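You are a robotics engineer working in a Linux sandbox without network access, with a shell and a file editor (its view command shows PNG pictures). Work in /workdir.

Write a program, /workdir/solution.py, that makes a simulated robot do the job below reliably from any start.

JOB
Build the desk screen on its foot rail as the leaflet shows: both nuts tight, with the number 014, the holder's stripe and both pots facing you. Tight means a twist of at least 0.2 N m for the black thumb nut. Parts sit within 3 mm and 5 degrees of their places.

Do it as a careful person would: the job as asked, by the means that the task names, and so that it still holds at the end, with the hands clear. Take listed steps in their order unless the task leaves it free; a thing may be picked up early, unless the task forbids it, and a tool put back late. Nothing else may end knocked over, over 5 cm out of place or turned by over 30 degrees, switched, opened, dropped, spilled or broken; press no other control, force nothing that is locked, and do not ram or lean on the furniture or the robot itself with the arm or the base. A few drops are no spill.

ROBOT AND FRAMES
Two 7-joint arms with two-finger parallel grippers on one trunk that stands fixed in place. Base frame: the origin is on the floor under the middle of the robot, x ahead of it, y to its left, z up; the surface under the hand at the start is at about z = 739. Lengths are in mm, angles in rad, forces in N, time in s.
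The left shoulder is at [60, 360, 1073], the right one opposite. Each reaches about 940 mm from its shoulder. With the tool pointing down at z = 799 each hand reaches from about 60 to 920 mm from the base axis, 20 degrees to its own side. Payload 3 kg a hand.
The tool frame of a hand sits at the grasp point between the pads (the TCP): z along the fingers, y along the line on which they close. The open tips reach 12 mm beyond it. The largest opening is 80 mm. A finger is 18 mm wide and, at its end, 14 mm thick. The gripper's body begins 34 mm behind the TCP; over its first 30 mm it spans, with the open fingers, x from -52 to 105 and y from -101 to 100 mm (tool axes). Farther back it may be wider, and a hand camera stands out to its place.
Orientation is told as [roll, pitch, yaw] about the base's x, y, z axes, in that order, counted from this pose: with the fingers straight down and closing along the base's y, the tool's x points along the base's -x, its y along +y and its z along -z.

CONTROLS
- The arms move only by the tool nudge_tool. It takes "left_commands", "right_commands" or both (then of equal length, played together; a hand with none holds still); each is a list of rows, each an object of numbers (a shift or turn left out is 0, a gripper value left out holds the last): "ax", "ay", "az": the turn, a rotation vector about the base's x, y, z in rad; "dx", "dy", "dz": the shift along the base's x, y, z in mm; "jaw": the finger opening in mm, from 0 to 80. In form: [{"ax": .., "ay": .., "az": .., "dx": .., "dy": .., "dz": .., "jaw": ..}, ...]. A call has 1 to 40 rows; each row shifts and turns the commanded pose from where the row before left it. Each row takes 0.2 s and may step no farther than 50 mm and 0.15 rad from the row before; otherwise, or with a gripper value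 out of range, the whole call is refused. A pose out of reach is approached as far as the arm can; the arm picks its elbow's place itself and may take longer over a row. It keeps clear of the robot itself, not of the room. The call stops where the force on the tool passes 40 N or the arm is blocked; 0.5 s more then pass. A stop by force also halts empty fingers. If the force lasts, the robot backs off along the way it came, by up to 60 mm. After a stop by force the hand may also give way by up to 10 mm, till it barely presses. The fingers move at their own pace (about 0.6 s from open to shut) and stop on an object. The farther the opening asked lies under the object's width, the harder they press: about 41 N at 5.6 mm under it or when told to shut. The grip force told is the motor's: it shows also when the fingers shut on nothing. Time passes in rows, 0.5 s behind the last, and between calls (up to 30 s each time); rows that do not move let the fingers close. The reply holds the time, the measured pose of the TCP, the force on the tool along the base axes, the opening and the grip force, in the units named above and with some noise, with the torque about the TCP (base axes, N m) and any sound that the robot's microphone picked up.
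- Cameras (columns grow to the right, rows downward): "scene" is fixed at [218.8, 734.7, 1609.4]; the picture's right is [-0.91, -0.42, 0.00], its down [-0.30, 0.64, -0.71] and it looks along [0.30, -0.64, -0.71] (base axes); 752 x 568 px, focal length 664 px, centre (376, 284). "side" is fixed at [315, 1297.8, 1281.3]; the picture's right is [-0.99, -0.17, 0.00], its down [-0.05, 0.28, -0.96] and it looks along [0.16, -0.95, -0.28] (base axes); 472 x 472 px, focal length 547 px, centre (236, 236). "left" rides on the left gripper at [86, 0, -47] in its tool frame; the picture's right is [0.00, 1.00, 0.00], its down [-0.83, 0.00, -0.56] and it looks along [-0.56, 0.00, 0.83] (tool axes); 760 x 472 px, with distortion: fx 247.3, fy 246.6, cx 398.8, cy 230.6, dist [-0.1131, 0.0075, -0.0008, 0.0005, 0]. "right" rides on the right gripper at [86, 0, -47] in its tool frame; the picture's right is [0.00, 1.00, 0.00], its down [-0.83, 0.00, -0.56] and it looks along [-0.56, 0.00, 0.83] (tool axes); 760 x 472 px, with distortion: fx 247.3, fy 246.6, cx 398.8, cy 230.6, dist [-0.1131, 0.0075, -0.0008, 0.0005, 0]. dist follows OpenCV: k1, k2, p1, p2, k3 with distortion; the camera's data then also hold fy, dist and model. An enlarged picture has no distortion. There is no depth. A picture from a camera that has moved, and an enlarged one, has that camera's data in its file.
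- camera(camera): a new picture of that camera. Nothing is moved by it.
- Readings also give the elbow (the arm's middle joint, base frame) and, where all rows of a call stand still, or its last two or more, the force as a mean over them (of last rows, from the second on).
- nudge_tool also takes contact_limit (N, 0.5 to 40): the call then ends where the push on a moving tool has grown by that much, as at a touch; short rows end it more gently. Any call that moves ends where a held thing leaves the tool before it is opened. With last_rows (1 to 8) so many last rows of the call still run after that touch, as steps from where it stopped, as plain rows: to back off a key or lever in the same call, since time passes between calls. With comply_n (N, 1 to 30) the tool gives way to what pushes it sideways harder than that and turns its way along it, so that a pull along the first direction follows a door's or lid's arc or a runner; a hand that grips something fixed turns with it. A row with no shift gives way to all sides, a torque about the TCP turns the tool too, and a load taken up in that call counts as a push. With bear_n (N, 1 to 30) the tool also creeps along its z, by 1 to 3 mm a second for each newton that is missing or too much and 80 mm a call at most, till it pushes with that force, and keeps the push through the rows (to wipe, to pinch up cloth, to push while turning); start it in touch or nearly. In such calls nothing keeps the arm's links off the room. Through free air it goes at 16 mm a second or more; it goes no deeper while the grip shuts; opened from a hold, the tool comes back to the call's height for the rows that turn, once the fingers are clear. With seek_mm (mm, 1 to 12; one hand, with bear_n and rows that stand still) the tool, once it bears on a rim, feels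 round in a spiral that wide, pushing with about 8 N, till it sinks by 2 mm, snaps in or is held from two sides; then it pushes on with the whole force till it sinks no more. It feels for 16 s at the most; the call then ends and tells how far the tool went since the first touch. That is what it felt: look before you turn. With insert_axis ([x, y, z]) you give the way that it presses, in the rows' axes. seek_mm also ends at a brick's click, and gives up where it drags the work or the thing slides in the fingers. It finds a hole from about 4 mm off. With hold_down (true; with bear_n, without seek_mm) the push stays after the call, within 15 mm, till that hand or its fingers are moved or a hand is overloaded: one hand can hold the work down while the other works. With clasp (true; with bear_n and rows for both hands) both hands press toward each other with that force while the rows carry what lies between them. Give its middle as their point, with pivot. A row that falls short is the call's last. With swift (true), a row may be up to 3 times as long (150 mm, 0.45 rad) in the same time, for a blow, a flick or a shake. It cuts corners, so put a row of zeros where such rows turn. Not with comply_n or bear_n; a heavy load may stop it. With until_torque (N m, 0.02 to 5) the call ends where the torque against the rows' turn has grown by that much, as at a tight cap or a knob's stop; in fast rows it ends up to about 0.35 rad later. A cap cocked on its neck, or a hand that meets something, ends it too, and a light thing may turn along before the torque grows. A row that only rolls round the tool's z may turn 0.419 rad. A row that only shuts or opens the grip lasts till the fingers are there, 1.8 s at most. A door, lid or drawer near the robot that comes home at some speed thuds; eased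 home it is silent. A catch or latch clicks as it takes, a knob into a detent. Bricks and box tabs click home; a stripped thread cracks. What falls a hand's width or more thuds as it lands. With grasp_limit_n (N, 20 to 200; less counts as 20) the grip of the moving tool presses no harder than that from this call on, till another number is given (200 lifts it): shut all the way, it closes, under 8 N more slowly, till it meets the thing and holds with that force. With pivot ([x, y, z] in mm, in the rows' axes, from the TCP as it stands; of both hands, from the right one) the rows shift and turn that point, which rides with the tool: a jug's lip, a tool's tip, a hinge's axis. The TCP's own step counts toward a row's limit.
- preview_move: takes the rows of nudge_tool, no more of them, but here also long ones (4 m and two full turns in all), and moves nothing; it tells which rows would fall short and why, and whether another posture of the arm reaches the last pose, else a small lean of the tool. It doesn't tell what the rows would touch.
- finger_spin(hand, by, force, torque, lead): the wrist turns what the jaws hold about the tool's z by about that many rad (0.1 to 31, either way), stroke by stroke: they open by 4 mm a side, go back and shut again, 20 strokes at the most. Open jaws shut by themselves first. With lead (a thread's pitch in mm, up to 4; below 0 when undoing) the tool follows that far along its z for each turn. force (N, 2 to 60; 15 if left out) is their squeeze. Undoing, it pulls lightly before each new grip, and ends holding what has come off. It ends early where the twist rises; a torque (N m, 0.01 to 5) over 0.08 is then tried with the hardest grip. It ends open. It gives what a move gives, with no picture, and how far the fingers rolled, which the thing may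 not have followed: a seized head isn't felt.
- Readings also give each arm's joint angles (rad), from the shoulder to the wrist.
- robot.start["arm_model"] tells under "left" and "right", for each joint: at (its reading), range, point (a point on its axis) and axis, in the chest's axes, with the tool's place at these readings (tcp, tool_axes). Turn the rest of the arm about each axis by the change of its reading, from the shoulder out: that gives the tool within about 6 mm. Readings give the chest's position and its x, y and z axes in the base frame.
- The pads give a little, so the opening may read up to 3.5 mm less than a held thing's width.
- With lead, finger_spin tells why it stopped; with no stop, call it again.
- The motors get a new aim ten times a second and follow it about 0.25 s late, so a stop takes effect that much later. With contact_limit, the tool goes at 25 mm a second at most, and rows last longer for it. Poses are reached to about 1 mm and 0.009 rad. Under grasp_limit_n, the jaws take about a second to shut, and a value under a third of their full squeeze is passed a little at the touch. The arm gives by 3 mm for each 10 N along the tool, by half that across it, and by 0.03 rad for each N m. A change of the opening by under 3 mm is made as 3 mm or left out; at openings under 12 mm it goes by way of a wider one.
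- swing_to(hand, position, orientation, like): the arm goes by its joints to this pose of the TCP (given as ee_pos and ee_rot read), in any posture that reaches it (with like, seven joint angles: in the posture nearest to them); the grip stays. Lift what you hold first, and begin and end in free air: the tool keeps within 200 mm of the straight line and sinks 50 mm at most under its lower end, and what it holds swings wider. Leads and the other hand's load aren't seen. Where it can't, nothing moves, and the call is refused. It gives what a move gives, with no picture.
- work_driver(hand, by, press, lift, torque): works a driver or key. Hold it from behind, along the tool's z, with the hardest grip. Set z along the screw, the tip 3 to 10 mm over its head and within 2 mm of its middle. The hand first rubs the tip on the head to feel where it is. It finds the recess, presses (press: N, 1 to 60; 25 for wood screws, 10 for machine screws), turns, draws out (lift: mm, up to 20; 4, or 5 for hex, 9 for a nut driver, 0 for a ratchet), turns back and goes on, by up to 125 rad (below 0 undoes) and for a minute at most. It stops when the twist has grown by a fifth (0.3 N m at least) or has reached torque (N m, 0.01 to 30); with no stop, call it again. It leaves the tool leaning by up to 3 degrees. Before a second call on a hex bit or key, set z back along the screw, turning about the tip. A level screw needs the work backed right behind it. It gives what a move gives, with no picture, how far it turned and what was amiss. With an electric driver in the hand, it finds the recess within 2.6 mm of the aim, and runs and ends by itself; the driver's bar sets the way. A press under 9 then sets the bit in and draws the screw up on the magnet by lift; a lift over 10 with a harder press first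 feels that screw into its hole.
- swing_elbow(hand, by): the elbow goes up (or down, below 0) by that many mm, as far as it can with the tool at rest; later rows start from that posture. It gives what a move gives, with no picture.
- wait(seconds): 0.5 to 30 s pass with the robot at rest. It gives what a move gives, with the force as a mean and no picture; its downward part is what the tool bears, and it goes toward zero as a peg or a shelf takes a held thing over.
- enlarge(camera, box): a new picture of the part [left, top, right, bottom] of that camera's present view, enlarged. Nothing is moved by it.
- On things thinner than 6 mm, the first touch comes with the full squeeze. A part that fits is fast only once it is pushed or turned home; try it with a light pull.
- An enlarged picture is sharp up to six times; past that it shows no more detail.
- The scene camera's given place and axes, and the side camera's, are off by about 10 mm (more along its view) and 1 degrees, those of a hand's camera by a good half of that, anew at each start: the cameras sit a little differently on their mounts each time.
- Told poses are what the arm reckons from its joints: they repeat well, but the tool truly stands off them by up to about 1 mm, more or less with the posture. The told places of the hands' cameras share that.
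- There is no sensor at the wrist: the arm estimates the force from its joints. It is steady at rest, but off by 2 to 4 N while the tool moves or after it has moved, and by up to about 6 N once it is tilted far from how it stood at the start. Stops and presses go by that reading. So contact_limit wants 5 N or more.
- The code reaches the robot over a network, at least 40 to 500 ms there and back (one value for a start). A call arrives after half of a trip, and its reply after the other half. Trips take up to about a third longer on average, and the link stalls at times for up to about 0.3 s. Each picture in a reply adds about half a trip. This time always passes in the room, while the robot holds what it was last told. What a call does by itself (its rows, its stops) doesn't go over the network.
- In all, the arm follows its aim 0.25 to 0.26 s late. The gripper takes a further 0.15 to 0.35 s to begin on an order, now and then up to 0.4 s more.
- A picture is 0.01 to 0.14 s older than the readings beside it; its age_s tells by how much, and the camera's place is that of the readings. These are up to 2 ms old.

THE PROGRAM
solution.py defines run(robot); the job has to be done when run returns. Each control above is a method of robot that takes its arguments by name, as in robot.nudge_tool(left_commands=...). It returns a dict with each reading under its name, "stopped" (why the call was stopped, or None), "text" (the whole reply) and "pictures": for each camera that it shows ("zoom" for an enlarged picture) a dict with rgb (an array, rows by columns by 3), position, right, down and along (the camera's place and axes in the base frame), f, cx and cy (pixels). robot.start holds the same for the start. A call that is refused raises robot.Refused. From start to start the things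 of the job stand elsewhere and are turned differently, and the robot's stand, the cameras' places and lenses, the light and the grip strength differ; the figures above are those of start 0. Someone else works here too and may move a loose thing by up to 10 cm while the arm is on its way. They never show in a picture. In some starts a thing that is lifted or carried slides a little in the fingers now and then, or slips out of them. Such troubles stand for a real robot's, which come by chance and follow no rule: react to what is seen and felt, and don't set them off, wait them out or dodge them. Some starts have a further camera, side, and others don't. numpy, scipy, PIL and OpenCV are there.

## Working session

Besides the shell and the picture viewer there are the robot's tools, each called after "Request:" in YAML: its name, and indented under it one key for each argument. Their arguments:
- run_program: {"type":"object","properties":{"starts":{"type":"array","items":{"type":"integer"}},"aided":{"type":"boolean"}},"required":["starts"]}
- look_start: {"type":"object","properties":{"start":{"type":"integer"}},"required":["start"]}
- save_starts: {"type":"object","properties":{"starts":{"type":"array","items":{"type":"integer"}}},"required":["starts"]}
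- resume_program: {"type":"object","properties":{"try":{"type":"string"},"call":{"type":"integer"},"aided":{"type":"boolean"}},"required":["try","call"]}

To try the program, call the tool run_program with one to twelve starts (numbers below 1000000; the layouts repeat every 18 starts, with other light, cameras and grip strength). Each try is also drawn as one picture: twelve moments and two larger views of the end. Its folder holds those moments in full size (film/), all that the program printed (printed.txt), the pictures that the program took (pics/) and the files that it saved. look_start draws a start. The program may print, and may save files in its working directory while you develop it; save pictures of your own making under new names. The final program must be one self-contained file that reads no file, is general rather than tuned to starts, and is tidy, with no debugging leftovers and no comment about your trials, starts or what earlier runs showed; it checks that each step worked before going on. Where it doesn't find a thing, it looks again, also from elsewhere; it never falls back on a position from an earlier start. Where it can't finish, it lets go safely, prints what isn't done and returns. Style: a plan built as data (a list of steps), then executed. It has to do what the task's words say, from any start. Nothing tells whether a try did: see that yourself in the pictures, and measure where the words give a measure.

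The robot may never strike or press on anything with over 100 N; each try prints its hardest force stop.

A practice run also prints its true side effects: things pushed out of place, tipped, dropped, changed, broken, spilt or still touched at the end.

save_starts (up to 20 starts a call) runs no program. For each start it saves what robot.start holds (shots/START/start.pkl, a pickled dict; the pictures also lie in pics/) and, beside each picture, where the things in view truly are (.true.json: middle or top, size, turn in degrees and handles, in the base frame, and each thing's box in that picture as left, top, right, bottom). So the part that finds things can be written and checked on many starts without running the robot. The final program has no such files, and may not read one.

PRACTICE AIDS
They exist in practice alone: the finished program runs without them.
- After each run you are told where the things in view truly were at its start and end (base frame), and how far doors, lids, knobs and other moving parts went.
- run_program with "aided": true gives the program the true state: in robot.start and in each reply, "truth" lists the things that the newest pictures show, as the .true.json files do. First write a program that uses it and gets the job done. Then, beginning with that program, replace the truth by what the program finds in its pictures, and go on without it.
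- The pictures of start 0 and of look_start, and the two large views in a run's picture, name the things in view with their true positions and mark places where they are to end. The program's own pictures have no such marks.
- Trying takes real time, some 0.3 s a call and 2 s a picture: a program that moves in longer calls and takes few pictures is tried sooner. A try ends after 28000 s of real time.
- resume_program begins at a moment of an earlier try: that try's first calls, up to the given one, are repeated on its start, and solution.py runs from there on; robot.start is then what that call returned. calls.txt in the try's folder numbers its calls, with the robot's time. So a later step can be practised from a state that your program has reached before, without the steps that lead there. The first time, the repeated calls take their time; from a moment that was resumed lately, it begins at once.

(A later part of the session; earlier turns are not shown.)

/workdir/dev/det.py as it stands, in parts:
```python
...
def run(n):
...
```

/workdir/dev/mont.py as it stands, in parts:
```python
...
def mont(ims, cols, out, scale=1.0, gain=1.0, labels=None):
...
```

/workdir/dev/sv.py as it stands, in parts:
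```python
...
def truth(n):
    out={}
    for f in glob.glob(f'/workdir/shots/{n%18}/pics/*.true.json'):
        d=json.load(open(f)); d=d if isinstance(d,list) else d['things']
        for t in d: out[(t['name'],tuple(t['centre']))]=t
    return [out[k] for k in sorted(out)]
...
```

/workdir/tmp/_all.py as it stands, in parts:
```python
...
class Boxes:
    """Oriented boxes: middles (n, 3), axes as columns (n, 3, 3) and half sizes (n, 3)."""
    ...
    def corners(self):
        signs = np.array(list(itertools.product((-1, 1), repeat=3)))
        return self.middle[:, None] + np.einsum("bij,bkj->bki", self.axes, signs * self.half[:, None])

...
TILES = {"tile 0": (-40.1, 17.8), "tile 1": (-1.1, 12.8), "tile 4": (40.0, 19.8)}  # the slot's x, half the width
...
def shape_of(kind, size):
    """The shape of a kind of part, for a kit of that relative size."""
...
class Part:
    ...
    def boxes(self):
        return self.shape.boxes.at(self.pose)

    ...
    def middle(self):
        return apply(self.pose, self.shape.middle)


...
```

```bash
cd /workdir/dev; cat src/37_find.py src/40_arm.py
```

```text
class Finder:
    """Searches a survey for the poses of known shapes."""

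    def __init__(self, survey):
        self.survey, self.random = survey, np.random.default_rng(0)

    def _seeds_by_colour(self, kind, shape):
        seeds, rests = [], RESTS.get(kind, FACES)
        turns = np.array([resting(shape, up, yaw, (0, 0), self.survey.table)
                          for up in (Z, Z, *rests) for yaw in np.arange(0, 2 * np.pi, 0.13)])
        for points in self.survey.clumps(int(shape.faces[0, 6])):
            count = int(min(len(points), 1500) ** 0.5 * (4 if kind == "nut" else 15 if kind in STANDS else 40))
            poses = turns[self.random.integers(len(turns), size=count)]
            places = self.random.choice(points, count)
            places[::3] = points.mean(0) + 0.2 * (places[::3] - points.mean(0))
            poses[:, :2, 3] += places[:, :2]
            poses[::2, 2, 3] += self.random.uniform(0, 0 if kind in STANDS else 10, len(poses[::2]))
            seeds += list(poses)
        return seeds

    def _seeds_by_lines(self, kind, shape):
        seeds, half = [], shape.boxes.half[0]
        axes = np.roll(np.eye(3), -half.argmax() - 1, 0)
        for ends in np.concatenate(self.survey.lines[kind != "post":2]):
            way = unit(ends[1] - ends[0])
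            upright = abs(way[2]) > 0.99
            ways = [Z] if upright else [k * unit(way * (1, 1, abs(way[2]) > 0.04)) for k in SIDES]
            for way, roll in itertools.product(ways, np.arange(4) * np.pi / 2 if not upright else np.arange(0, np.pi, 0.26)):
                R = frame(way, X if upright else Z) @ turn(roll * Z) @ axes
                if (RESTS[kind] @ R[2]).max() > 0.95:
                    seeds += [pose(ends[np.argmax(signs[2] * ends @ way)] - R @ (shape.middle + signs @ axes * half), R)
                              for signs in itertools.product(SIDES, repeat=3)]
        seeds = np.reshape(seeds, (-1, 4, 4))
        height = transformed(seeds, shape.boxes[:1].corners()[0])[..., 2].min(1) - self.survey.table
        lowered = seeds.copy()
        lowered[:, 2, 3] -= height
        return [*lowered[np.abs(height) < 8], *seeds[(height > 4) & (height < 40)]]

    def _seeds_near(self, shape, T):
        """Poses that share some edges with the given one: slid along or across it, or turned on the spot."""
        half = shape.boxes.half[0]
        slides = [share * min(2 * half[k], 70) * T[:3, k] for k in range(3) if abs(T[2, k]) < 0.5
                  for share in np.linspace(-1, 1, 41)]
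        spun = [twisted(T, apply(T, shape.middle), yaw * Z) for yaw in np.arange(4) * np.pi / 2]
        spun += [on_table(shape, S, self.survey.table, 40) for S in spun]
        return [shifted(S, slide) for S in spun if S is not None for slide in slides]

    def _climb(self, shape, seeds, keep=6, stretch=0.0):
        """The likeliest few poses, each at the top of its own rise in likeness."""
        poses = np.reshape(seeds, (-1, 4, 4))
        if not len(poses):
            return []
        scores = np.concatenate([self.survey.likeness(shape, some) for some in np.array_split(poses, len(poses) // 500 + 1)])
        reach = np.linalg.norm(shape.boxes.half[0])
        for count, step in ((48, 5.0), (24, 3.5), (16, 2.5), (10, 1.5), (keep, 1.0)):
            parents = []
            for T in poses[np.argsort(-scores)[:12 * count]]:
                if len(parents) < count and all(np.abs(T - other)[:3, :3].max() > 0.4 or
                                                np.abs(T - other)[:3, 3].max() > 1.5 * step for other in parents):
                    parents.append(T)
            poses = np.repeat(parents, 24, 0)
            noise = self.random.normal(size=(len(poses), 7)) * step * (self.random.random((len(poses), 7)) < 0.6)
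            noise[::24] = 0
            noise[np.repeat([abs(lowest(shape, T) - self.survey.table) < 0.01 and not stretch for T in parents], 24), 2:5] = 0
            middles = transformed(poses, shape.middle[None])[:, 0] + noise[:, :3] * (1, 1, 0.3)
            radius = np.linalg.norm(poses[:, :2, :3] * shape.boxes.half[0], axis=(1, 2))
            turns = Rotation.from_rotvec(np.c_[noise[:, 3:5] * 0.15 / reach, noise[:, 5] / radius]).as_matrix()
            poses[:, :3, :3] = turns @ poses[:, :3, :3] * (1 + stretch * noise[:, 6] / reach)[:, None, None]
            poses[:, :3, 3] = middles - poses[:, :3, :3] @ shape.middle
            scores = self.survey.likeness(shape, poses).reshape(-1, 24)
            poses, scores = poses[24 * np.arange(len(scores)) + scores.argmax(1)], scores.max(1)
        return poses[scores >= 0.8 * scores.max()]

    def judge(self, shape, T, others, reach=4.0):
        """The pose fitted to the survey, and how well the survey bears it out (0 to 1)."""
        views, table, fits = self.survey.views, self.survey.table, []
        if on_table(shape, T, table, 0.1) is None:
            fits.append((fit_pose(shape, T, views, reach, leeway_about(T, Z, 6, 2, 0.2, 0.03), others), 0.9))
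            T = fits[0][0].pose
        T = on_table(shape, T, table, 6 if shape.boxes.half.max() > 80 else 3.2)
        if T is not None:
            fits.append((fit_pose(shape, T, views, reach, leeway_about(T, Z, 6, 0.001, 0.2, 1e-6), others), 1.0))
        found = [(fit.pose, fit.support * fit.samples / (fit.samples + 25) * self.survey.colour_match(shape, fit.pose, others)
                  * usual * (1 if fit.pose[2, 2] > 0.8 else 0.8) * (-4 < lowest(shape, fit.pose) - table < 45))
                 for fit, usual in fits]
        return max(found, key=lambda item: item[1])

    def find(self, kind, shape, known):
        """The best pose for one more thing of that kind beside the known parts, and its merit."""
        taken = Boxes.join(part.opaque for part in known if part.kind not in STANDS or kind in STANDS)
        seeds = self._seeds_by_lines(kind, shape) if kind in LONG else self._seeds_by_colour(kind, shape)
        best, tried = (None, 0.0), []
        for _ in range(2):
            for T in self._climb(shape, seeds):
                if all(max(np.array(apart(T, other)) / (2.5, 0.08)) > 1 for other in tried):
                    tried.append(T)
                    T, merit = self.judge(shape, T, taken)
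                    if merit > best[1] and (kind in STANDS or shape.opaque[:1].at(T).gaps(taken).min() > -4):
                        best = T, merit
            seeds = self._seeds_near(shape, best[0]) if best[1] else []
        return best

    def find_foot_rail(self):
        """The foot rail's pose, the kit's size and the merit, from the pairs of black clumps that could be its spigots."""
        tops = [points[points[:, 2] > points[:, 2].max() - 20].mean(0) for points in self.survey.clumps(BLACK)
                if len(points) < 4000]
        seeds = []
        for a, b in itertools.permutations(tops, 2):
            size = np.linalg.norm((b - a)[:2]) / (2 * SPIGOT_X)
            if 0.86 < size < 1.14 and b[1] < a[1]:
                R = size * frame(Z, np.cross(Z, b - a))
                seeds += [pose((*(a + b)[:2] / 2, self.survey.table + rise), R) for rise in range(-18, 19, 3)]
        best = None, 1.0, 0.0
        for T in self._climb(shape_of("foot rail", 1.0), seeds, keep=3, stretch=1.0):
            size = np.linalg.norm(T[:3, 0])
            shape, T = shape_of("foot rail", size), pose(T[:3, 3], frame(Z, T[:3, 1]))
            fit = fit_pose(shape, T, self.survey.views, 4.0, (6, 6, 6, 1e-4, 1e-4, 0.1))
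            best = max(best, (fit.pose, size, fit.support * self.survey.colour_match(shape, fit.pose, Boxes())),
                       key=lambda item: item[2])
        return best

    def find_leaflets(self):
        """Boxes round the sloping boards that many lines lie in."""
        lines, boards = self.survey.lines[2], []
        for _ in range(2):
            best = np.zeros(len(lines), bool), None
            for a, b in lines:
                slope = unit(b - a) * np.sign(b[2] - a[2])
                if slope[0] > 0.25:
                    board = pose(a - slope * (a[2] - self.survey.table) / slope[2], frame(slope, -Z))
                    local = apply(inverse(board), lines)
                    square = np.abs(unit(local[:, 1] - local[:, 0]))[:, 2] > 0.998
                    inside = (np.abs(local[..., 1]) < 5).all(1) & (np.abs(local[..., 0]) < 460).all(1) & square
                    best = max(best, (inside, board), key=lambda item: item[0].sum())
            inside, board = best
            if inside.sum() >= 5 and np.ptp(lines[inside] @ board[:3, 0]) > 150:
                across = apply(inverse(board), lines[inside])[..., 0]
                spare = max(0, 450 - np.ptp(across)) * np.array([board[1, 3] > 0, board[1, 3] <= 0]) + 10
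                boards.append(Boxes.spanning([(across.min() - spare[0], -2, 0), (across.max() + spare[1], 30, 335)]).at(board))
                lines = lines[~boards[-1].grown(60).contain(lines.mean(1))[:, 0]]
        return Boxes.join(boards)
# ---------------------------------------------------------------- the arms

DOWN = np.diag([-1.0, 1.0, -1.0])  # the tool's axes at zero roll, pitch and yaw
OPEN = 80.0


def pointing(yaw, pitch=0.0):
    return turn(yaw * Z) @ turn(pitch * Y) @ DOWN


def hand_boxes(opening):
    """The gripper in its tool frame: six boxes of the fingers, then its body, its plug, its camera and its flange."""
    fingers = [((-half, k * (opening / 2 + inner), z0), (half, k * (opening / 2 + outer), z1)) for k in SIDES
               for half, inner, outer, z0, z1 in ((9, 0, 14.5, -6, 12), (9.5, 6, 20.5, -14, -6), (10.5, 11, 26, -34, -14))]
    return Boxes.spanning(fingers + [((-31, -102, -100), (31, 102, -34)), ((-53, -17, -80), (-31, 17, -34)),
                                     ((31, -18, -85), (108, 18, -36)), ((-48, -62, -160), (48, 62, -100))])


def finger_lines(opening):
    """The edges of both fingers that the hand's camera sees."""
    lines = np.array([((8.27, 8.2, 10.03), (8.17, 0, 9.98)), ((8.57, 9.3, 8.63), (8.67, 9.3, -5.62)),
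                      ((8.92, 7.9, -5.97), (-8.68, 8.1, -5.73)), ((-8.68, 8.1, -5.73), (-8.78, 0, -5.43)),
                      ((-8.78, 0, -5.43), (-9.05, 0, 0.57)), ((8.77, 14.1, 8.78), (8.92, 14.15, -5.62)),
                      ((9.22, 15, -5.67), (9.57, 24.6, -20.72)), ((8.92, 7.9, -5.97), (9.58, 17.4, -21.72)),
                      ((9.18, 15.9, -22.42), (9.18, 12.5, -22.47)), ((10.38, 11.7, -22.51), (10.2, 11.35, -28.16)),
                      ((9.97, 25.25, -21.12), (10.01, 25.35, -30.22))]) + opening / 2 * Y
    return Wire(np.concatenate([lines, lines * (1, -1, 1)]))


class Chain:
    """An arm's kinematics, for many postures at once."""

    def __init__(self, model, chest, tool):
        self.rest, self.limits = np.array(model["at"]), np.array(model["range"])
        self.points, self.axes, self.tool = np.array(model["point"]) + chest, unit(model["axis"]), tool
        self.skew = np.cross(np.eye(3), self.axes[:, None])
        self.shoulder = self.points[0]

    def forward(self, joints):
        """The tool's poses, and the points and axes of the joints."""
        count = len(joints)
        R, p = np.tile(np.eye(3), (count, 1, 1)), np.zeros((count, 3))
        change = (joints - self.rest)[..., None, None]
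        turns = np.eye(3) + np.sin(change) * self.skew + (1 - np.cos(change)) * (self.skew @ self.skew)
        points, axes = np.zeros((2, count, 7, 3))
        for k in range(7):
            points[:, k], axes[:, k] = R @ self.points[k] + p, R @ self.axes[k]
            R = R @ turns[:, k]
            p = points[:, k] - R @ self.points[k]
        tools = np.tile(np.eye(4), (count, 1, 1))
        tools[:, :3, :3], tools[:, :3, 3] = R, p
        return tools @ self.tool, points, axes

    def solve(self, goals, joints, rounds, easy=None):
        """Postures for the goals, by least motion from the given ones or drawn toward the posture easy.

        Also tells how much room each has (rad) to the joints' limits and to a straight arm; below 0 it fails.
        """
        for remaining in range(rounds, -1, -1):
            tools, points, axes = self.forward(joints)
            error = np.c_[(goals[:, :3, 3] - tools[:, :3, 3]) / 300,
                          rotvec(goals[:, :3, :3] @ tools[:, :3, :3].transpose(0, 2, 1))]
            if remaining:
                J = np.concatenate([np.cross(axes, tools[:, None, :3, 3] - points) / 300, axes], 2).transpose(0, 2, 1)
                pull = np.zeros_like(joints)
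                if easy is not None and remaining > 4:
                    tight = joints - np.clip(joints, self.limits[:, 0] + 0.6, self.limits[:, 1] - 0.6)
                    pull = 0.25 * (easy - joints) * (1, 0.3, 1, 0, 0.5, 0, 0) - 0.8 * tight
                rest = error[..., None] - J @ pull[..., None]
                step = pull + (J.transpose(0, 2, 1) @ np.linalg.solve(J @ J.transpose(0, 2, 1) + 2e-3 * np.eye(6), rest))[..., 0]
                step /= np.maximum(1, np.abs(step).max(1, keepdims=True) / 0.5)
                joints = np.clip(joints + step, *self.limits.T)
        room = np.minimum(joints - self.limits[:, 0], self.limits[:, 1] - joints).min(1)
        room = np.minimum(room, joints[:, 3] - 0.55)
        return joints, np.where(np.linalg.norm(error, axis=1) < 0.012, room, -1.0)

    def link_boxes(self, joints):
        """The wrist, the forearm and the upper arm, for each posture."""
        tools, points, axes = self.forward(joints)
        flange = tools[:, :3, 3] - 207 * tools[:, :3, 2]
        ends = np.stack([flange, points[:, 5], points[:, 3], points[:, 1]], 1)
        along = unit(np.diff(ends, axis=1))
        side = unit(np.cross(along, np.stack([tools[:, :3, 2], axes[:, 3], axes[:, 3]], 1)))
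        half = np.zeros(along.shape) + [(50, 65, 70), (55, 75, 75), (65, 75, 75)]
        half[..., 0] += np.linalg.norm(np.diff(ends, axis=1), axis=-1) / 2
        return Boxes((ends[:, 1:] + ends[:, :-1]) / 2, np.stack([along, side, np.cross(along, side)], -1), half)


def steps_along(start, path, stride, swing):
    """Poses from start through the path's corners, at most stride (mm) and swing (rad) apart."""
    poses = []
    for a, b in zip([start, *path], path):
        distance, angle = apart(a, b)
        count = max(1, int(np.ceil(max(distance / stride, angle / swing))))
        poses += [between(a, b, (k + 1) / count) for k in range(count)]
    return poses


class Hand:
    """One arm with its gripper and its camera."""

    def __init__(self, robot, name):
        self.robot, self.name = robot, name
        self.side = 1 if name == "left" else -1
        self.read(robot.start)
        self.aim, self.jaw = self.pose, OPEN
        self.chain = Chain(robot.start["arm_model"][name], robot.start["chest position"], self.pose)
        self.lens = robot.start["pictures"][name]
        self.told_mount = self.mount = inverse(self.pose) @ self.told_camera(self.lens)
        self.load = self.grasp = None  # the part that it holds, and the tool's pose in that part's frame

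    def read(self, reply):
        def reading(key):
            return np.array(reply[f"{self.name}_{key}"], float)
        self.pose = pose(reading("ee_pos"), Rotation.from_euler("xyz", reading("ee_rot")).as_matrix() @ DOWN)
        self.joints, self.width = reading("joint angles"), float(reading("gripper_width"))
        self.force, self.torque = reading("ft_force"), reading("torque")
        self.stopped, self.text = reply["stopped"], reply["text"]

    def rows(self, poses):
        rows = []
        for a, b in zip([self.aim, *poses], poses):
            step = np.r_[b[:3, 3] - a[:3, 3], rotvec(b[:3, :3] @ a[:3, :3].T)]
            rows.append(dict(zip(("dx", "dy", "dz", "ax", "ay", "az"), step.tolist())))
        return rows

    def play(self, poses, jaw=None, **options):
        """Plays one row for each pose. False if it was stopped."""
        for first in range(0, len(poses), 40):
            rows = self.rows(poses[first:first + 40])
            if jaw is not None:
                rows[0]["jaw"] = self.jaw = float(np.clip(jaw, 0, OPEN))
            self.read(self.robot.nudge_tool(**{f"{self.name}_commands": rows}, **options))
            self.aim = poses[first:first + 40][-1]
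            gives_way = "bear_n" in options or "comply_n" in options
            distance, angle = apart(self.pose, self.aim)
            if not (self.stopped or gives_way) and (distance > 12 or angle > 0.08):
                self.stopped = "fell short"
            if self.stopped or gives_way:
                self.aim = self.pose
            if self.stopped:
                return False
        return True

    def move(self, *path, stride=48.0, swing=0.145, **options):
        return self.play(steps_along(self.aim, path, stride, swing), **options)

    def set_jaw(self, opening, **options):
        return self.play([self.aim], jaw=opening, **options)

    def use(self, control, **arguments):
        """Calls one of the controls that move the arm by themselves."""
        self.read(getattr(self.robot, control)(hand=self.name, **arguments))
        self.aim = self.pose

    @staticmethod
    def told_camera(picture):
        left, _, right = np.linalg.svd(np.column_stack([picture[key] for key in ("right", "down", "along")]))
        return pose(picture["position"], left @ right)

    def pixels(self, points, tool):
        """Where points show in the camera's whole picture when the tool is there."""
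        local = apply(inverse(tool @ self.mount), points)
        flat = local[:, :2] / np.maximum(local[:, 2:], 0.3 * np.linalg.norm(local, axis=1, keepdims=True))
        r2 = (flat ** 2).sum(1, keepdims=True)
        k1, k2 = self.lens["dist"][:2]
        return flat * (1 + k1 * r2 + k2 * r2 ** 2) * self.lens["f"] + (self.lens["cx"], self.lens["cy"])

    def snap(self, box):
        picture = self.robot.enlarge(camera=self.name, box=[int(v) for v in box])["pictures"]["zoom"]
        self.pose = self.told_camera(picture) @ inverse(self.told_mount)
        own = hand_boxes(self.width)[:8].grown(1.0).at(self.pose)
        return View(picture, self.pose @ self.mount, self.pose, own, int(self.name == "right"))

    def look(self, points):
        """An enlarged view that takes in the points."""
        size = np.array(self.lens["rgb"].shape[1::-1])
        pixels = np.clip(self.pixels(points, self.pose), 0, size)
        extent = size * np.clip((np.ptp(pixels, axis=0) / size).max(), 1 / 6, 0.7)
        corner = np.clip((pixels.min(0) + pixels.max(0) - extent) / 2, 0, size - extent)
        return self.snap(np.r_[corner, corner + extent])

    def calibrate(self):
        """Finds how the camera truly sits on the hand, from the open fingers in its view."""
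        fingers = finger_lines(OPEN)
        ends = apply(self.pose, fingers.edges[:, :3])
        views = [self.look(np.concatenate([half + 14 * way for way in (X, -X, Y, -Y)])) for half in np.split(ends, 2)]
        for view in views:
            view.screens, tool = Boxes(), view.tool
        shifts = np.array(list(itertools.product(np.arange(-14, 15, 3.5), np.arange(-14, 15, 3.5), np.arange(-30, 31, 5))))
        shifts = shifts[np.argsort(np.linalg.norm(shifts * (1, 1, 0.5), axis=1))] @ views[0].camera[:3, :3].T
        best = Fit(tool)
        for batch in np.array_split(shifts, 12):
            fits = [fit_pose(fingers, tool, views, 2.5, (12, 12, 12, 0.001, 0.001, 0.001), start=shifted(tool, shift))
                    for shift in batch]
            fits = [fit_pose(fingers, tool, views, 1.5, (12, 12, 12, 0.02, 0.01, 0.02), start=fit.pose)
                    for fit in sorted(fits, key=lambda fit: -fit.support)[:4]]
            best = max(best, *fits, key=lambda fit: fit.support)
            if best.support > 0.8:
                break
        if best.support > 0.65:
            self.mount = inverse(best.pose) @ tool @ self.mount
        return best.support > 0.65


def move_together(goals):
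    """Moves both hands straight to their goals at once."""
    count = max(len(steps_along(hand.aim, [goal], 48, 0.145)) for hand, goal in goals.items())
    commands = {f"{hand.name}_commands":
                hand.rows([between(hand.aim, goal, min(1, (k + 1) / count)) for k in range(count + 1)])
                for hand, goal in goals.items()}
    reply = next(iter(goals)).robot.nudge_tool(**commands)
    for hand, goal in goals.items():
        hand.read(reply)
        hand.aim = hand.pose if hand.stopped else goal
```

```bash
cd /workdir/dev; cat det.py all.sh build.sh lib.py sv.py x_survey.py x_common.py
```

```text
from sv import *
NAMES={'post':'grooved post','panel':'cloth panel','pocket rail':'pocket rail','top rail':'top rail','nut':'black thumb nut','holder':'blue number holder','tile 0':'figure zero tile','tile 1':'figure one tile','tile 4':'figure four tile','cup':'green pen cup','caddy':'orange clip caddy'}
def compare(n,p):
    c=apply(p.pose,p.shape.hull.middle[0]); T=[t for t in truth(n) if t['name']==NAMES.get(p.kind,p.kind)]
    if not T: return None
    t=min(T,key=lambda t:np.linalg.norm(c-t['centre']))
    tilt=np.degrees(np.arccos(np.clip(p.pose[2,2],-1,1))); yaw=np.degrees(np.arctan2(p.pose[1,0],p.pose[0,0])); per=360 if p.kind in ('pocket rail','holder','cup','caddy') else 180
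    dy=0 if p.kind=='nut' or abs(p.pose[2,0])>.9 else (yaw-t['yaw']+per/2)%per-per/2
    return np.linalg.norm(c-t['centre']),dy,tilt-t['tilt']
def run(n):
    t0=time.time(); V=survey(n); S=Survey(V,739.); F=Finder(S); T,size,m=F.find_foot_rail()
    tr=truth(n); s0=[t for t in tr if t['name']=='top rail'][0]['size'][0]/447; z0=min(t['foot_top_z'][0] for t in tr if 'nut' in t['name'])
    known=[Part('foot','foot rail',shape_of('foot rail',size),T)]; size=adjust(V,known,size); S.table=known[0].pose[2,3]; L=F.find_leaflets(); S.cover(L); S.cover(known[0].boxes,known[0].shape.faces[:,6]); out=''
    for group in (('top rail','pocket rail','nut','nut'),('cup','caddy','panel','panel','post','post','holder','tile 4','tile 0','tile 1')+STANDS):
      for kind in group:
        sh=shape_of(kind,size); T,mm=F.find(kind,sh,known)
        if T is None: out+=' %s NONE'%kind; continue
        p=Part(kind,kind,sh,T); known.append(p); e=compare(n,p); l=S.likeness(sh,T[None])[0]; S.cover(p.boxes,p.shape.faces[:,6])
        out+=' %s %.0f/%.0f'%(kind[:2]+kind[-1],100*mm,100*l)
        if e and (e[0]>4.5 or abs(e[1])>6 or abs(e[2])>6): out+='[BAD %.0f %.0f %.0f]'%e
      size=adjust(V,[p for p in known if p.kind in ('foot rail','top rail','pocket rail','nut','post') and on_table(p.shape,p.pose,S.table,0.5) is not None],size); S.table=known[0].pose[2,3]
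    print('%d foot %.2f ds %.3f dz %.1f |'%(n,m,size-s0,S.table-z0),out,'leaf',len(L),'t %.0f'%(time.time()-t0),flush=True)
    mont([draw(v,[(p.shape,p.pose) for p in known]+[(Wire([(c[i],c[j]) for i,j in ((0,1),(0,4),(4,5),(1,5))]),np.eye(4)) for c in L.corners()]) for v in V],3,f'/workdir/tmp/det{n}.png')
    return V,known,L
if __name__=='__main__':
    for n in map(int,sys.argv[1:]): run(n)
#!/bin/bash
# all.sh script : runs script on layouts 0..17 on two cores
cd /workdir/dev; export OMP_NUM_THREADS=1 OPENBLAS_NUM_THREADS=1
python3 $1 ${2:-0 1 2 3 4 5 6 7 8} > ../tmp/d0.txt 2>&1 & python3 $1 ${3:-9 10 11 12 13 14 15 16 17} > ../tmp/d1.txt 2>&1; wait; cat ../tmp/d0.txt ../tmp/d1.txt
#!/bin/bash
# build.sh [extra files appended]
cd /workdir/dev; python3 - "$@" <<'P'
import glob,sys
parts=[open(f).read().strip('\n') for f in sorted(glob.glob('src/*.py'))+sys.argv[1:]]
open('/workdir/solution.py','w').write('\n\n\n'.join(parts)+'\n')
P
python3 -c "import ast;ast.parse(open('/workdir/solution.py').read())"; wc -l /workdir/solution.py
import glob, json, os, sys, time, pickle
_src=''.join(open(f).read()+'\n\n' for f in sorted(glob.glob('/workdir/dev/src/*.py')))
open('/workdir/tmp/_all.py','w').write(_src)
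exec(compile(_src,'/workdir/tmp/_all.py','exec'))
from mont import mont
np.set_printoptions(precision=2,suppress=True,linewidth=170)
def loadpic(f):
    d=json.load(open(f[:-4]+'.json')); d={k:(np.array(v) if isinstance(v,list) else v) for k,v in d.items()}
    d['rgb']=cv2.imread(f)[...,::-1].copy(); return d
def told(d):
    A=np.column_stack([d['right'],d['down'],d['along']]); u,_,vt=np.linalg.svd(A); return pose(d['position'],u@vt)
def draw(view, items, gain=1.5, others=None, zoom=1):
    im=np.clip(view.rgb[...,::-1]*float(gain),0,255).astype(np.uint8).copy()
    if zoom!=1: im=cv2.resize(im,None,fx=zoom,fy=zoom,interpolation=cv2.INTER_CUBIC)
    for k,(shape,T) in enumerate(items):
        p,_,seen=shape.outline(apply(inverse(T),view.eye),shape.edges)
        P=apply(T,p[seen])
        if others is not None: P=P[~others.hide(view.eye,P)]
        px,d=view.project(P); ok=view.shows(px,d)
        col=[(0,0,255),(255,0,255),(255,255,0),(0,255,0),(255,80,0)][k%5]
        for u,v in (px[ok]+0.5)*zoom-0.5: cv2.circle(im,(int(u*16),int(v*16)),8,col,-1,cv2.LINE_AA,4)
    return im
from lib import *
def survey(n):
    f=sorted(glob.glob(f'/workdir/runs/*_start{n}/survey.pkl'))[-1]
    d=pickle.load(open(f,'rb')); views=[]
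    for v in d['views']:
        rgb=cv2.imdecode(v['rgb'],1)
        if int(f.split('/')[-2][:3])<=22: v['camera']=v['tool']@pose(R=turn(-0.0035*Y))@inverse(v['tool'])@v['camera']
        views.append(View(dict(rgb=rgb,f=v['f'],cx=v['centre'][0]+.5,cy=v['centre'][1]+.5),v['camera'],v['tool'],hand_boxes(80)[:8].grown(1.0).at(v['tool']),len(views)%2))
    return views
def truth(n):
    out={}
    for f in glob.glob(f'/workdir/shots/{n%18}/pics/*.true.json'):
        d=json.load(open(f)); d=d if isinstance(d,list) else d['things']
        for t in d: out[(t['name'],tuple(t['centre']))]=t
    return [out[k] for k in sorted(out)]
if __name__=='__main__':
    V=survey(int(sys.argv[1])); print(V[0].size,V[0].f)
    mont([v.rgb[...,::-1] for v in V],3,'/workdir/tmp/sv.png',0.62,1.4,labels=range(12))
import pickle, time
def run(robot):
    L,R=hands=[Hand(robot,n) for n in ('left','right')]
    z=1160; q=np.pi/2
    move_together({h:pose((*h.pose[:2,3],z),DOWN) for h in hands})
    views=[]
    for i,(a,b) in enumerate([((480,60,0),(480,-480,0)),((480,270,0),(480,-270,0)),((480,480,0),(480,-60,0)),
                 ((640,500,-q),(620,-30,q)),((660,260,-q),(660,-260,q)),((620,30,-q),(640,-500,q))]):
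        G={h:pose((*g[:2],z),pointing(g[2])) for h,g in ((L,a),(R,b))}
        move_together(G)
        for h in hands:
            if apart(h.pose,G[h])[0]>2: print('short',i,h.name,apart(h.pose,G[h]))
            if i==0:
                t=time.time(); ok=h.calibrate(); d=h.mount@inverse(h.told_mount); print(h.name,ok,np.round(d[:3,3],1),np.round(rotvec(d[:3,:3]),4))
            views.append(h.snap([185,35,615,302]))
    for v in views: v.smooth=None
    pickle.dump(dict(views=[dict(rgb=cv2.imencode('.png',v.rgb)[1],f=v.f,centre=v.centre,camera=v.camera,tool=v.tool) for v in views],mounts=[h.mount for h in hands],told=[h.told_mount for h in hands]),open('survey.pkl','wb'))
import pickle, time, os
np.set_printoptions(precision=2,suppress=True,linewidth=200)
def at(x,y,z,yaw): return pose([x,y,z],turn([0,0,np.radians(yaw)]))
SH=shapes_at(1.0)
def from_truth(kind,x,y,z,yaw): return Part(kind,kind,SH[kind],at(x,y,z,yaw)@pose(-SH[kind].hull.middle[0]))
def world4():
    P=dict(foot=Part('foot','foot rail',SH['foot rail'],at(590.5,-75.8,746,-97.07)),
      post1=from_truth('post',587,-538,870,-87),post2=from_truth('post',442,-432,870,161),
      panel1=from_truth('panel',600,225,801.5,-10),panel2=from_truth('panel',612,294,801.5,-10),
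      pocket=from_truth('pocket rail',515,-35,761,-107),top=from_truth('top rail',397,-99,753,-97),
      holder=from_truth('holder',325,-150,764,-99),t0=from_truth('tile 0',357,83,776,-104),t1=from_truth('tile 1',342,25,776,-104),t4=from_truth('tile 4',372,147,776,-104),
      nut1=from_truth('nut',678,-340,754,0),nut2=from_truth('nut',735,-252,754,0),cup=from_truth('cup',316,-464,783.5,-46),caddy=from_truth('caddy',785,-410,765,-131))
    return P
def delta(A,B):
    D=inverse(A)@B; return np.r_[D[:3,3],rotvec(D[:3,:3])*1000]
_n=[0]
def overlay(views,parts,tag):
    for v in views:
        im=np.clip(v.rgb[...,::-1]*1.4,0,255).astype(np.uint8).copy()
        for k,p in enumerate(parts):
            q,_,seen=p.shape.outline(apply(inverse(p.pose),v.eye),p.shape.edges); Q=apply(p.pose,q[seen]); Q=Q[~v.screens.hide(v.eye,Q)]
            px,d=v.project(Q)
            for u,w in px[v.shows(px,d)]: cv2.circle(im,(int(u*16),int(w*16)),8,[(0,0,255),(255,0,255),(255,255,0)][k%3],-1,cv2.LINE_AA,4)
        cv2.imwrite('o%02d_%s.jpg'%(_n[0],tag),im); _n[0]+=1
def refit(P,part,views,reach=4,leeway=(5,5,1,.003,.003,.05),tag=None):
    others=Boxes.join([p.shape.opaque.at(p.pose) for p in P.values() if p is not part])
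    f=fit_pose(part.shape,part.pose,views,reach,leeway,others)
    print('  fit',part.name,'sup %.2f'%f.support,f.samples,delta(part.pose,f.pose),'sd',np.sqrt(np.diag(f.doubt))*[1,1,1,1e3,1e3,1e3])
    part.pose=f.pose
    if tag: overlay(views,[part],tag)
    return f
def grip_pose(p,yaw=0.,pitch=0.): return pose(p,pointing(yaw,pitch))
def box_pts(T,lo,hi): return apply(T,Boxes.spanning([lo,hi]).corners()[0])
def up(T,z): T=T.copy(); T[2,3]=z; return T
def say(h,tag): print(tag,h.name,'stop',h.stopped and h.stopped[:16],'F',h.force,'M',h.torque,'w',h.width,'p',h.pose[:3,3])
def still(h,n=1): h.play([h.aim]*n)
def yaw_of(T): return rotvec(frame(Z,T[:3,1]*[1,1,0]))[2]
def nearest(cands,yaw): return min(cands,key=lambda c:abs((yaw_of(c)-yaw+np.pi)%(2*np.pi)-np.pi))
FLIP=pose(R=turn(np.pi*Z))
def travel(h,T,z=1100,jaw=None):
    a,b=yaw_of(h.aim),yaw_of(T); path=[up(h.aim,max(z,h.aim[2,3]))]
    if abs(a-b)>2.5: path.append(pose((h.aim[:3,3]+T[:3,3])/2*[1,1,0]+[0,0,z],pointing((a+b)/2)))
    ok=h.move(*path,up(T,max(z,T[2,3])),T,jaw=jaw); still(h)
    d=apart(h.pose,T)
    if not ok or d[0]>4 or d[1]>0.015: print('TRAVEL',h.stopped,d,h.joints); assert ok
def pick(P,h,part,g,opening,z=1100,back=70,lift=60,**kw):
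    travel(h,part.pose@g@pose((0,0,-back)),z,opening)
    v=h.look(part.shape.hull.grown(10).at(part.pose).corners()[0])
    refit(P,part,[v],reach=3,leeway=(3,3,.5,.005,.003,.03),tag='pre')
    T=part.pose@g; assert h.move(T@pose((0,0,-30))) and h.move(T,stride=10),h.text; h.set_jaw(0,**kw); say(h,'grip '+part.name)
    D=delta(g,inverse(part.pose)@h.pose); g=g@pose((D[0],0,D[2]),turn([0,D[4]/1000,0]))
    h.move(shifted(h.aim,lift*Z),stride=15)
    return g
def insert(h,part,g,goal,engage,off=(0,0,0),limit=7,seek=4):
    aim=goal@pose(off)
    h.move(shifted(aim@g,(engage+4)*Z),stride=10); still(h); print(' hover',delta(goal,h.pose@inverse(g)))
    h.move(shifted(aim@g,max(engage-8,-3)*Z),stride=2,contact_limit=limit); say(h,' down'); print(' off',delta(goal,h.pose@inverse(g)))
    if h.stopped and delta(goal,h.pose@inverse(g))[2]>2.5:
        h.play([h.aim]*2,bear_n=8,seek_mm=seek,insert_axis=[0,0,-1]); print(' SEEK',h.stopped,h.text[h.text.index('right_elbow'):][40:300].replace('\n',' ')); print(' off',delta(goal,h.pose@inverse(g)))
    if delta(goal,h.pose@inverse(g))[2]>1:
        h.move(shifted(h.aim,(-3-delta(goal,h.aim@inverse(g))[2])*Z),stride=5,contact_limit=14); say(h,' home'); print(' off',delta(goal,h.pose@inverse(g)))
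    part.pose=goal
def stare(h,p,yaw,dist=150,z=1100):
    T=pose(R=pointing(yaw)); d=T[:3,:3]@unit([-0.3,0,1]); T[:3,3]=p-dist*d-T[:3,:3]@h.mount[:3,3]
    travel(h,T,min(z,T[2,3]+60),80); return h.look(p+30*np.r_[np.eye(3),-np.eye(3)])

def resume(robot,start,state):
    now=robot.start; robot_start=pickle.load(open(f'/workdir/shots/{start}/start.pkl','rb'))
    class Proxy:
        def __getattr__(s,k): return robot_start if k=='start' else getattr(robot,k)
    hands=[Hand(Proxy(),n) for n in ('left','right')]
    poses,base,mounts=pickle.load(open(state,'rb')); P=world4()
    for k in poses: P[k].pose=poses[k]
    for h,m in zip(hands,mounts): h.read(now); h.aim=h.pose; h.mount=m
    return hands,P,base
def save(P,base,hands,name='state.pkl'): pickle.dump(({k:p.pose for k,p in P.items()},base,[h.mount for h in hands]),open(name,'wb'))
def long(P,base,h,name,level,gz,yaw,engage,off,opening=40,lift=60,yaw2=None,sym=True,seek=4):
    part=P[name]; g=inverse(part.pose)@nearest([part.pose@F@grip_pose((0,0,gz)) for F in (np.eye(4),FLIP)],yaw)
    g=pick(P,h,part,g,opening,lift=lift,z=1130)
    goal=base@pose((0,0,level))
    if sym: goal=nearest([goal@F@g for F in (np.eye(4),FLIP)],yaw if yaw2 is None else yaw2)@inverse(g)
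    travel(h,shifted(goal@g,(engage+12)*Z),1130)
    insert(h,part,g,goal,engage,off,seek=seek); h.set_jaw(opening); h.move(up(h.aim,1120))
```

View /workdir/start0/pics/000_scene.png

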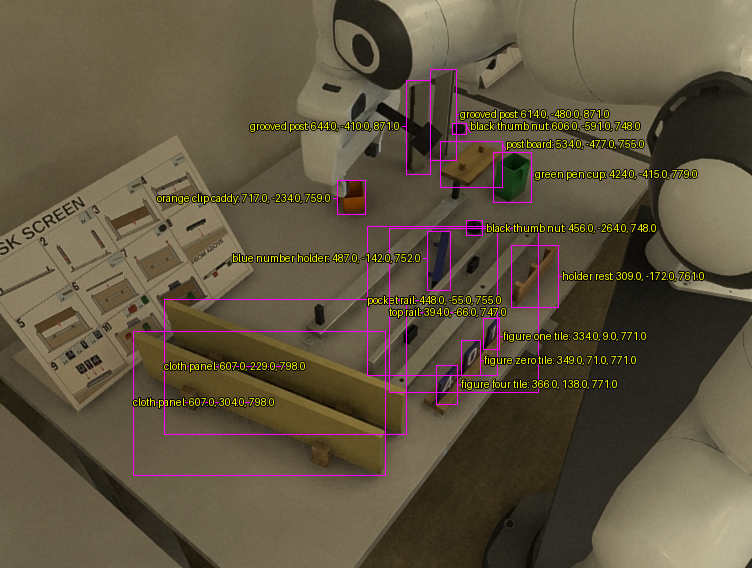

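```bash
cd /workdir; ls runs | tr '\n' ' '; ls tmp | tr '\n' ' '; cd dev; python3 - <<'P'
from sv import *
for n in (0,3):
  for t in truth(n): print(n,{k:v for k,v in t.items() if k not in ('box',)})
P
```

```text
002_start6 004_start6 005_start4 006_start4 007_start0 007_start1 007_start2 007_start3 008_start4 009_start2 009_start4 010_start0 010_start1 010_start2 010_start3 010_start5 010_start6 010_start7 010_start8 010_start9 011_start4 012_start4 013_start4 014_start4 015_start4 016_start4 017_start4 018_start4 019_start4 020_start4 021_start4 022_start10 022_start11 022_start12 022_start13 022_start14 022_start15 022_start16 022_start17 _all.py a.png b.png d0.txt d1.txt det0.png det1.png det10.png det11.png det12.png det13.png det14.png det15.png det16.png det17.png det2.png det3.png det4.png det5.png det6.png det7.png det8.png det9.png finger0.pkl m2.pkl sc0.png sc1.png sc2.png sv.png 0 {'name': 'black thumb nut', 'centre': [456.0, -264.0, 748.0], 'size': [30.0, 30.0, 17.0], 'yaw': -9.0, 'tilt': 0, 'foot_top_z': [739.0, 756.0]}
0 {'name': 'black thumb nut', 'centre': [606.0, -591.0, 748.0], 'size': [30.0, 30.0, 17.0], 'yaw': 126.0, 'tilt': 0, 'foot_top_z': [739.0, 756.0]}
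0 {'name': 'blue number holder', 'centre': [487.0, -142.0, 752.0], 'size': [140.0, 25.0, 29.0], 'yaw': -76.0, 'tilt': 90, 'foot_top_z': [739.0, 765.0]}
0 {'name': 'cloth panel', 'centre': [607.0, 229.0, 798.0], 'size': [414.0, 13.0, 101.0], 'yaw': 0.0, 'tilt': 0, 'foot_top_z': [748.0, 849.0]}
0 {'name': 'cloth panel', 'centre': [607.0, 304.0, 798.0], 'size': [414.0, 13.0, 101.0], 'yaw': 0.0, 'tilt': 0, 'foot_top_z': [748.0, 849.0]}
0 {'name': 'figure four tile', 'centre': [366.0, 138.0, 771.0], 'size': [42.0, 6.0, 55.0], 'yaw': -104.0, 'tilt': 0, 'foot_top_z': [744.0, 799.0]}
0 {'name': 'figure one tile', 'centre': [334.0, 9.0, 771.0], 'size': [28.0, 6.0, 55.0], 'yaw': -104.0, 'tilt': 0, 'foot_top_z': [744.0, 799.0]}
0 {'name': 'figure zero tile', 'centre': [349.0, 71.0, 771.0], 'size': [38.0, 6.0, 55.0], 'yaw': -104.0, 'tilt': 0, 'foot_top_z': [744.0, 799.0]}
0 {'name': 'green pen cup', 'centre': [424.0, -415.0, 779.0], 'size': [59.0, 55.0, 80.0], 'yaw': 70.0, 'tilt': 0, 'foot_top_z': [739.0, 819.0]}
0 {'name': 'grooved post', 'centre': [614.0, -480.0, 871.0], 'size': [34.0, 25.0, 263.0], 'yaw': 180.0, 'tilt': 0, 'foot_top_z': [739.0, 1002.0]}
0 {'name': 'grooved post', 'centre': [644.0, -410.0, 871.0], 'size': [34.0, 25.0, 263.0], 'yaw': 63.0, 'tilt': 0, 'foot_top_z': [739.0, 1002.0]}
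0 {'name': 'holder rest', 'centre': [309.0, -172.0, 761.0], 'size': [148.0, 42.0, 17.0], 'yaw': -102.0, 'tilt': 90, 'foot_top_z': [739.0, 782.0]}
0 {'name': 'orange clip caddy', 'centre': [717.0, -234.0, 759.0], 'size': [59.0, 55.0, 40.0], 'yaw': -57.0, 'tilt': 0, 'foot_top_z': [739.0, 780.0]}
0 {'name': 'pocket rail', 'centre': [448.0, -55.0, 755.0], 'size': [414.0, 24.0, 32.0], 'yaw': -101.0, 'tilt': 0, 'foot_top_z': [739.0, 771.0]}
0 {'name': 'post board', 'centre': [534.0, -477.0, 755.0], 'size': [148.0, 74.0, 32.0], 'yaw': -102.0, 'tilt': 0, 'foot_top_z': [739.0, 771.0]}
0 {'name': 'top rail', 'centre': [394.0, -66.0, 747.0], 'size': [473.0, 28.0, 15.0], 'yaw': -101.0, 'tilt': 0, 'foot_top_z': [739.0, 754.0]}
3 {'name': 'black thumb nut', 'centre': [613.0, -331.0, 744.0], 'size': [30.0, 30.0, 17.0], 'yaw': 167.0, 'tilt': 0, 'foot_top_z': [736.0, 753.0]}
3 {'name': 'black thumb nut', 'centre': [641.0, -132.0, 744.0], 'size': [30.0, 30.0, 17.0], 'yaw': -31.0, 'tilt': 0, 'foot_top_z': [736.0, 753.0]}
3 {'name': 'blue number holder', 'centre': [637.0, 13.0, 749.0], 'size': [142.0, 26.0, 29.0], 'yaw': 115.0, 'tilt': 90, 'foot_top_z': [736.0, 761.0]}
3 {'name': 'cloth panel', 'centre': [534.0, 555.0, 795.0], 'size': [421.0, 13.0, 102.0], 'yaw': 24.0, 'tilt': 0, 'foot_top_z': [744.0, 847.0]}
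3 {'name': 'cloth panel', 'centre': [564.0, 486.0, 795.0], 'size': [421.0, 13.0, 102.0], 'yaw': 24.0, 'tilt': 0, 'foot_top_z': [744.0, 847.0]}
3 {'name': 'figure four tile', 'centre': [403.0, 302.0, 768.0], 'size': [43.0, 6.0, 56.0], 'yaw': -81.0, 'tilt': 0, 'foot_top_z': [740.0, 796.0]}
3 {'name': 'figure one tile', 'centre': [424.0, 169.0, 768.0], 'size': [28.0, 6.0, 56.0], 'yaw': -81.0, 'tilt': 0, 'foot_top_z': [740.0, 796.0]}
3 {'name': 'figure zero tile', 'centre': [414.0, 233.0, 768.0], 'size': [39.0, 6.0, 56.0], 'yaw': -81.0, 'tilt': 0, 'foot_top_z': [740.0, 796.0]}
3 {'name': 'green pen cup', 'centre': [608.0, -213.0, 776.0], 'size': [60.0, 56.0, 81.0], 'yaw': 27.0, 'tilt': 0, 'foot_top_z': [736.0, 816.0]}
3 {'name': 'grooved post', 'centre': [668.0, -6.0, 778.0], 'size': [35.0, 26.0, 267.0], 'yaw': 10.0, 'tilt': 82, 'foot_top_z': [742.0, 813.0]}
3 {'name': 'grooved post', 'centre': [744.0, 39.0, 869.0], 'size': [35.0, 26.0, 267.0], 'yaw': 127.0, 'tilt': 0, 'foot_top_z': [736.0, 1003.0]}
3 {'name': 'holder rest', 'centre': [455.0, 8.0, 744.0], 'size': [151.0, 43.0, 17.0], 'yaw': -80.0, 'tilt': 0, 'foot_top_z': [736.0, 753.0]}
3 {'name': 'orange clip caddy', 'centre': [494.0, -161.0, 756.0], 'size': [60.0, 56.0, 41.0], 'yaw': 75.0, 'tilt': 0, 'foot_top_z': [736.0, 777.0]}
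3 {'name': 'pocket rail', 'centre': [564.0, 150.0, 752.0], 'size': [421.0, 25.0, 32.0], 'yaw': -78.0, 'tilt': 0, 'foot_top_z': [736.0, 768.0]}
3 {'name': 'tile stand', 'centre': [414.0, 233.0, 744.0], 'size': [205.0, 39.0, 16.0], 'yaw': -81.0, 'tilt': 0, 'foot_top_z': [736.0, 752.0]}
3 {'name': 'top rail', 'centre': [493.0, 147.0, 743.0], 'size': [481.0, 28.0, 15.0], 'yaw': -80.0, 'tilt': 0, 'foot_top_z': [736.0, 751.0]}
```

```bash
cd /workdir/dev; cat > cache.py <<'P'
from det import *
for n in map(int,sys.argv[1:]):
    V,known,L=run(n)
    size=known[0].shape.boxes.half[0,0]/223.6
    pickle.dump(dict(size=size,parts=[(p.kind,p.pose) for p in known],leaf=(L.middle,L.axes,L.half)),open(f'/workdir/tmp/world{n}.pkl','wb'))
P
./all.sh cache.py
```

```text
0 foot 0.40 ds -0.001 dz -0.0 |  tol 46/54 pol 53/41 nut 50/63 nut 47/49 cup 41/43 cay 28/41 pal 51/62 pal 52/59 pot 46/37 pot 41/42 hor 35/28 ti4 31/25 ti0 25/22 ti1 25/18 pod 49/53 tid 49/54 hot 24/30[BAD 11 0 0] leaf 1 t 24
1 foot 0.47 ds -0.002 dz -0.6 |  tol 52/59 pol 52/39 nut 55/63 nut 54/65 cup 40/39 cay 37/35 pal 57/62 pal 62/61 pot 52/46 pot 46/37[BAD 13 -0 0] hor 51/32 ti4 29/18 ti0 25/17 ti1 30/18 pod 55/57 tid 59/65 hot 56/59 leaf 1 t 28
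2 foot 0.41 ds 0.000 dz -0.5 |  tol 62/62 pol 52/39 nut 52/64 nut 50/60 cup 41/43 cay 41/44 pal 65/63 pal 68/62 pot 54/46 pot 41/40 hor 42/27 ti4 28/19 ti0 25/16 ti1 24/15 pod 56/61 tid 58/46 hot 29/24 leaf 1 t 27
3 foot 0.54 ds 0.001 dz -0.8 |  tol 55/62 pol 50/46 nut 52/65 nut 49/64 cup 46/45 cay 47/48 pal 58/54 pal 61/44 pot 49/40 pot 41/39 hor 40/30 ti4 36/22 ti0 32/18 ti1 26/16 pod 51/61 tid 61/57 hot 33/45 leaf 1 t 26
4 foot 0.55 ds -0.000 dz -0.2 |  tol 61/61 pol 63/46 nut 52/58 nut 51/62 cup 48/27 cay 47/50 pal 65/64 pal 67/63 pot 62/41 pot 60/39 hor 62/45 ti4 33/22 ti0 27/19 ti1 29/19 pod 55/57 tid 58/63 hot 25/20 leaf 1 t 24
5 foot 0.45 ds 0.001 dz -0.7 |  tol 57/61 pol 54/38 nut 49/63 nut 47/60 cup 39/37 cay 36/40 pal 60/46 pal 60/46 pot 55/42 pot 50/43 hor 51/55 ti4 43/27 ti0 40/24 ti1 35/23 pod 54/59 tid 62/62 hot 33/36 leaf 1 t 26
6 foot 0.54 ds -0.001 dz 0.2 |  tol 53/54 pol 55/46 nut 43/58 nut 45/45 cup 43/49 cay 43/48 pal 45/52 pal 35/41 pot 58/44 pot 47/35 hor 57/46 ti4 27/22 ti0 26/20 ti1 27/18 pod 53/57 tid 31/34 hot 44/40 leaf 1 t 25
7 foot 0.51 ds -0.001 dz 0.1 |  tol 60/57 pol 57/41 nut 56/67 nut 51/59 cup 33/36 cay 38/43 pal 60/58 pal 65/46 pot 59/41 pot 54/45 hor 67/48 ti4 33/35[BAD 3 -2 8] ti0 32/36[BAD 4 1 7] ti1 23/15 pod 52/58 tid 52/43 hot 31/26 leaf 1 t 25
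8 foot 0.55 ds -0.002 dz 0.1 |  tol 46/61 pol 56/54 nut 55/62 nut 47/59 cup 53/55 cay 34/34 pal 61/62 pal 58/52 pot 57/48 pot 56/44 hor 53/51[BAD 1 180 0] ti4 34/19 ti0 29/16 ti1 27/15 pod 57/56 tid 49/48 hot 34/44 leaf 1 t 25
9 foot 0.57 ds -0.001 dz -1.0 |  tol 61/60 pol 60/47 nut 60/71 nut 55/64 cup 50/51 cay 41/43 pal 47/45[BAD 9 0 0] pal 56/37[BAD 40 0 0] pot 66/47 pot 60/42 hor 65/51 ti4 38/18 ti0 41/20 ti1 39/22 pod 59/59 tid 60/39 hot 39/38 leaf 1 t 23
10 foot 0.56 ds -0.001 dz -0.8 |  tol 57/61 pol 50/47 nut 48/59 nut 42/47 cup 35/36 cay 46/55 pal 52/44 pal 51/53 pot 61/46 pot 46/35 hor 59/42[BAD 1 -180 4] ti4 28/17 ti0 30/16 ti1 29/16 pod 60/59 tid 53/55 hot 37/42 leaf 1 t 25
11 foot 0.53 ds -0.000 dz 0.2 |  tol 54/63 pol 51/52 nut 47/62 nut 48/62 cup 39/45 cay 34/35 pal 57/58 pal 59/58 pot 51/47 pot 52/37 hor 49/33 ti4 33/24 ti0 29/20 ti1 25/15 pod 55/59 tid 57/66 hot 33/43 leaf 1 t 27
12 foot 0.48 ds 0.000 dz -1.2 |  tol 57/60 pol 54/41 nut 52/62 nut 51/55 cup 48/43 cay 46/37 pal 65/64 pal 65/59 pot 59/50 pot 50/41 hor 55/40[BAD 1 180 0] ti4 33/22 ti0 32/19 ti1 31/17 pod 55/52 tid 69/57 hot 46/45 leaf 1 t 27
13 foot 0.60 ds -0.003 dz -0.3 |  tol 49/54 pol 62/52 nut 53/67 nut 51/61 cup 43/48 cay 42/49 pal 65/45 pal 65/48 pot 55/43 pot 50/43 hor 52/43 ti4 28/23[BAD 6 1 0] ti0 30/24 ti1 27/28[BAD 5 -1 8] pod 52/60 tid 56/44 hot 31/27 leaf 1 t 27
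14 foot 0.58 ds -0.001 dz -0.9 |  tol 70/64 pol 62/46 nut 59/62 nut 48/51 cup 57/51 cay 51/47 pal 65/59 pal 65/49 pot 60/43 pot 56/47 hor 67/54 ti4 39/22 ti0 35/22 ti1 32/19 pod 64/62 tid 65/60 hot 25/30 leaf 1 t 26
15 foot 0.48 ds -0.000 dz -0.3 |  tol 62/63 pol 51/39 nut 54/70 nut 55/65 cup 40/48 cay 35/39 pal 64/58 pal 70/45 pot 53/44 pot 50/44 hor 64/46 ti4 33/21 ti0 28/22 ti1 28/22 pod 55/54 tid 67/55 hot 37/40 leaf 1 t 25
16 foot 0.51 ds -0.002 dz -0.7 |  tol 50/57 pol 55/48 nut 45/59 nut 44/57 cup 36/46 cay 37/44 pal 59/54 pal 15/16[BAD 648 -88 90] pot 43/42 pot 39/43 hor 51/50 ti4 25/16 ti0 26/17 ti1 25/15 pod 55/65 tid 59/61 hot 26/22[BAD 590 84 0] leaf 1 t 27
17 foot 0.38 ds -0.001 dz -0.4 |  tol 43/63 pol 52/54 nut 44/59 nut 45/61 cup 37/38 cay 25/27 pal 57/67 pal 57/60 pot 52/41 pot 42/42 hor 47/54 ti4 27/18 ti0 25/19 ti1 26/20 pod 50/55 tid 46/49 hot 21/23[BAD 166 6 0] leaf 1 t 26
```

```bash
cd /workdir/dev; cat > top.py <<'P'
from sv import *
def load_world(n):
    d=pickle.load(open(f'/workdir/tmp/world{n}.pkl','rb'))
    return d['size'],[Part(k,k,shape_of(k,d['size']),T) for k,T in d['parts']],Boxes(*d['leaf'])
COL={'foot rail':(0,0,0),'post':(200,0,200),'panel':(0,160,160),'pocket rail':(90,90,90),'top rail':(160,160,160),'nut':(0,0,0),'holder':(255,0,0),'cup':(0,170,0),'caddy':(0,120,255)}
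def topview(parts,leaf,k=0.42,extra=()):
    im=np.full((int(800*k),int(1440*k),3),255,np.uint8)
    def px(p): return np.c_[(720-p[:,1])*k,(1020-p[:,0])*k].astype(np.int32)
    for c in leaf.corners(): cv2.polylines(im,[cv2.convexHull(px(c))],True,(0,0,200),1)
    for p in sorted(parts,key=lambda p:p.middle[2]):
        for c in p.boxes.corners(): cv2.fillConvexPoly(im,cv2.convexHull(px(c)),COL.get(p.kind,(255,0,0) if p.kind in TILES else (150,200,230)))
    for b,col in extra:
        for c in b.corners(): cv2.polylines(im,[cv2.convexHull(px(c))],True,col,1)
    for s in (1,-1): cv2.circle(im,tuple(px(np.array([[60,360*s]]))[0].tolist()),int(805*k),(200,200,200),1)
    return im
if __name__=='__main__':
    mont([topview(*load_world(n)[1:]) for n in range(18)],3,'/workdir/tmp/a.png',labels=range(18))
P
python3 top.py
```

```text
(no output)
```

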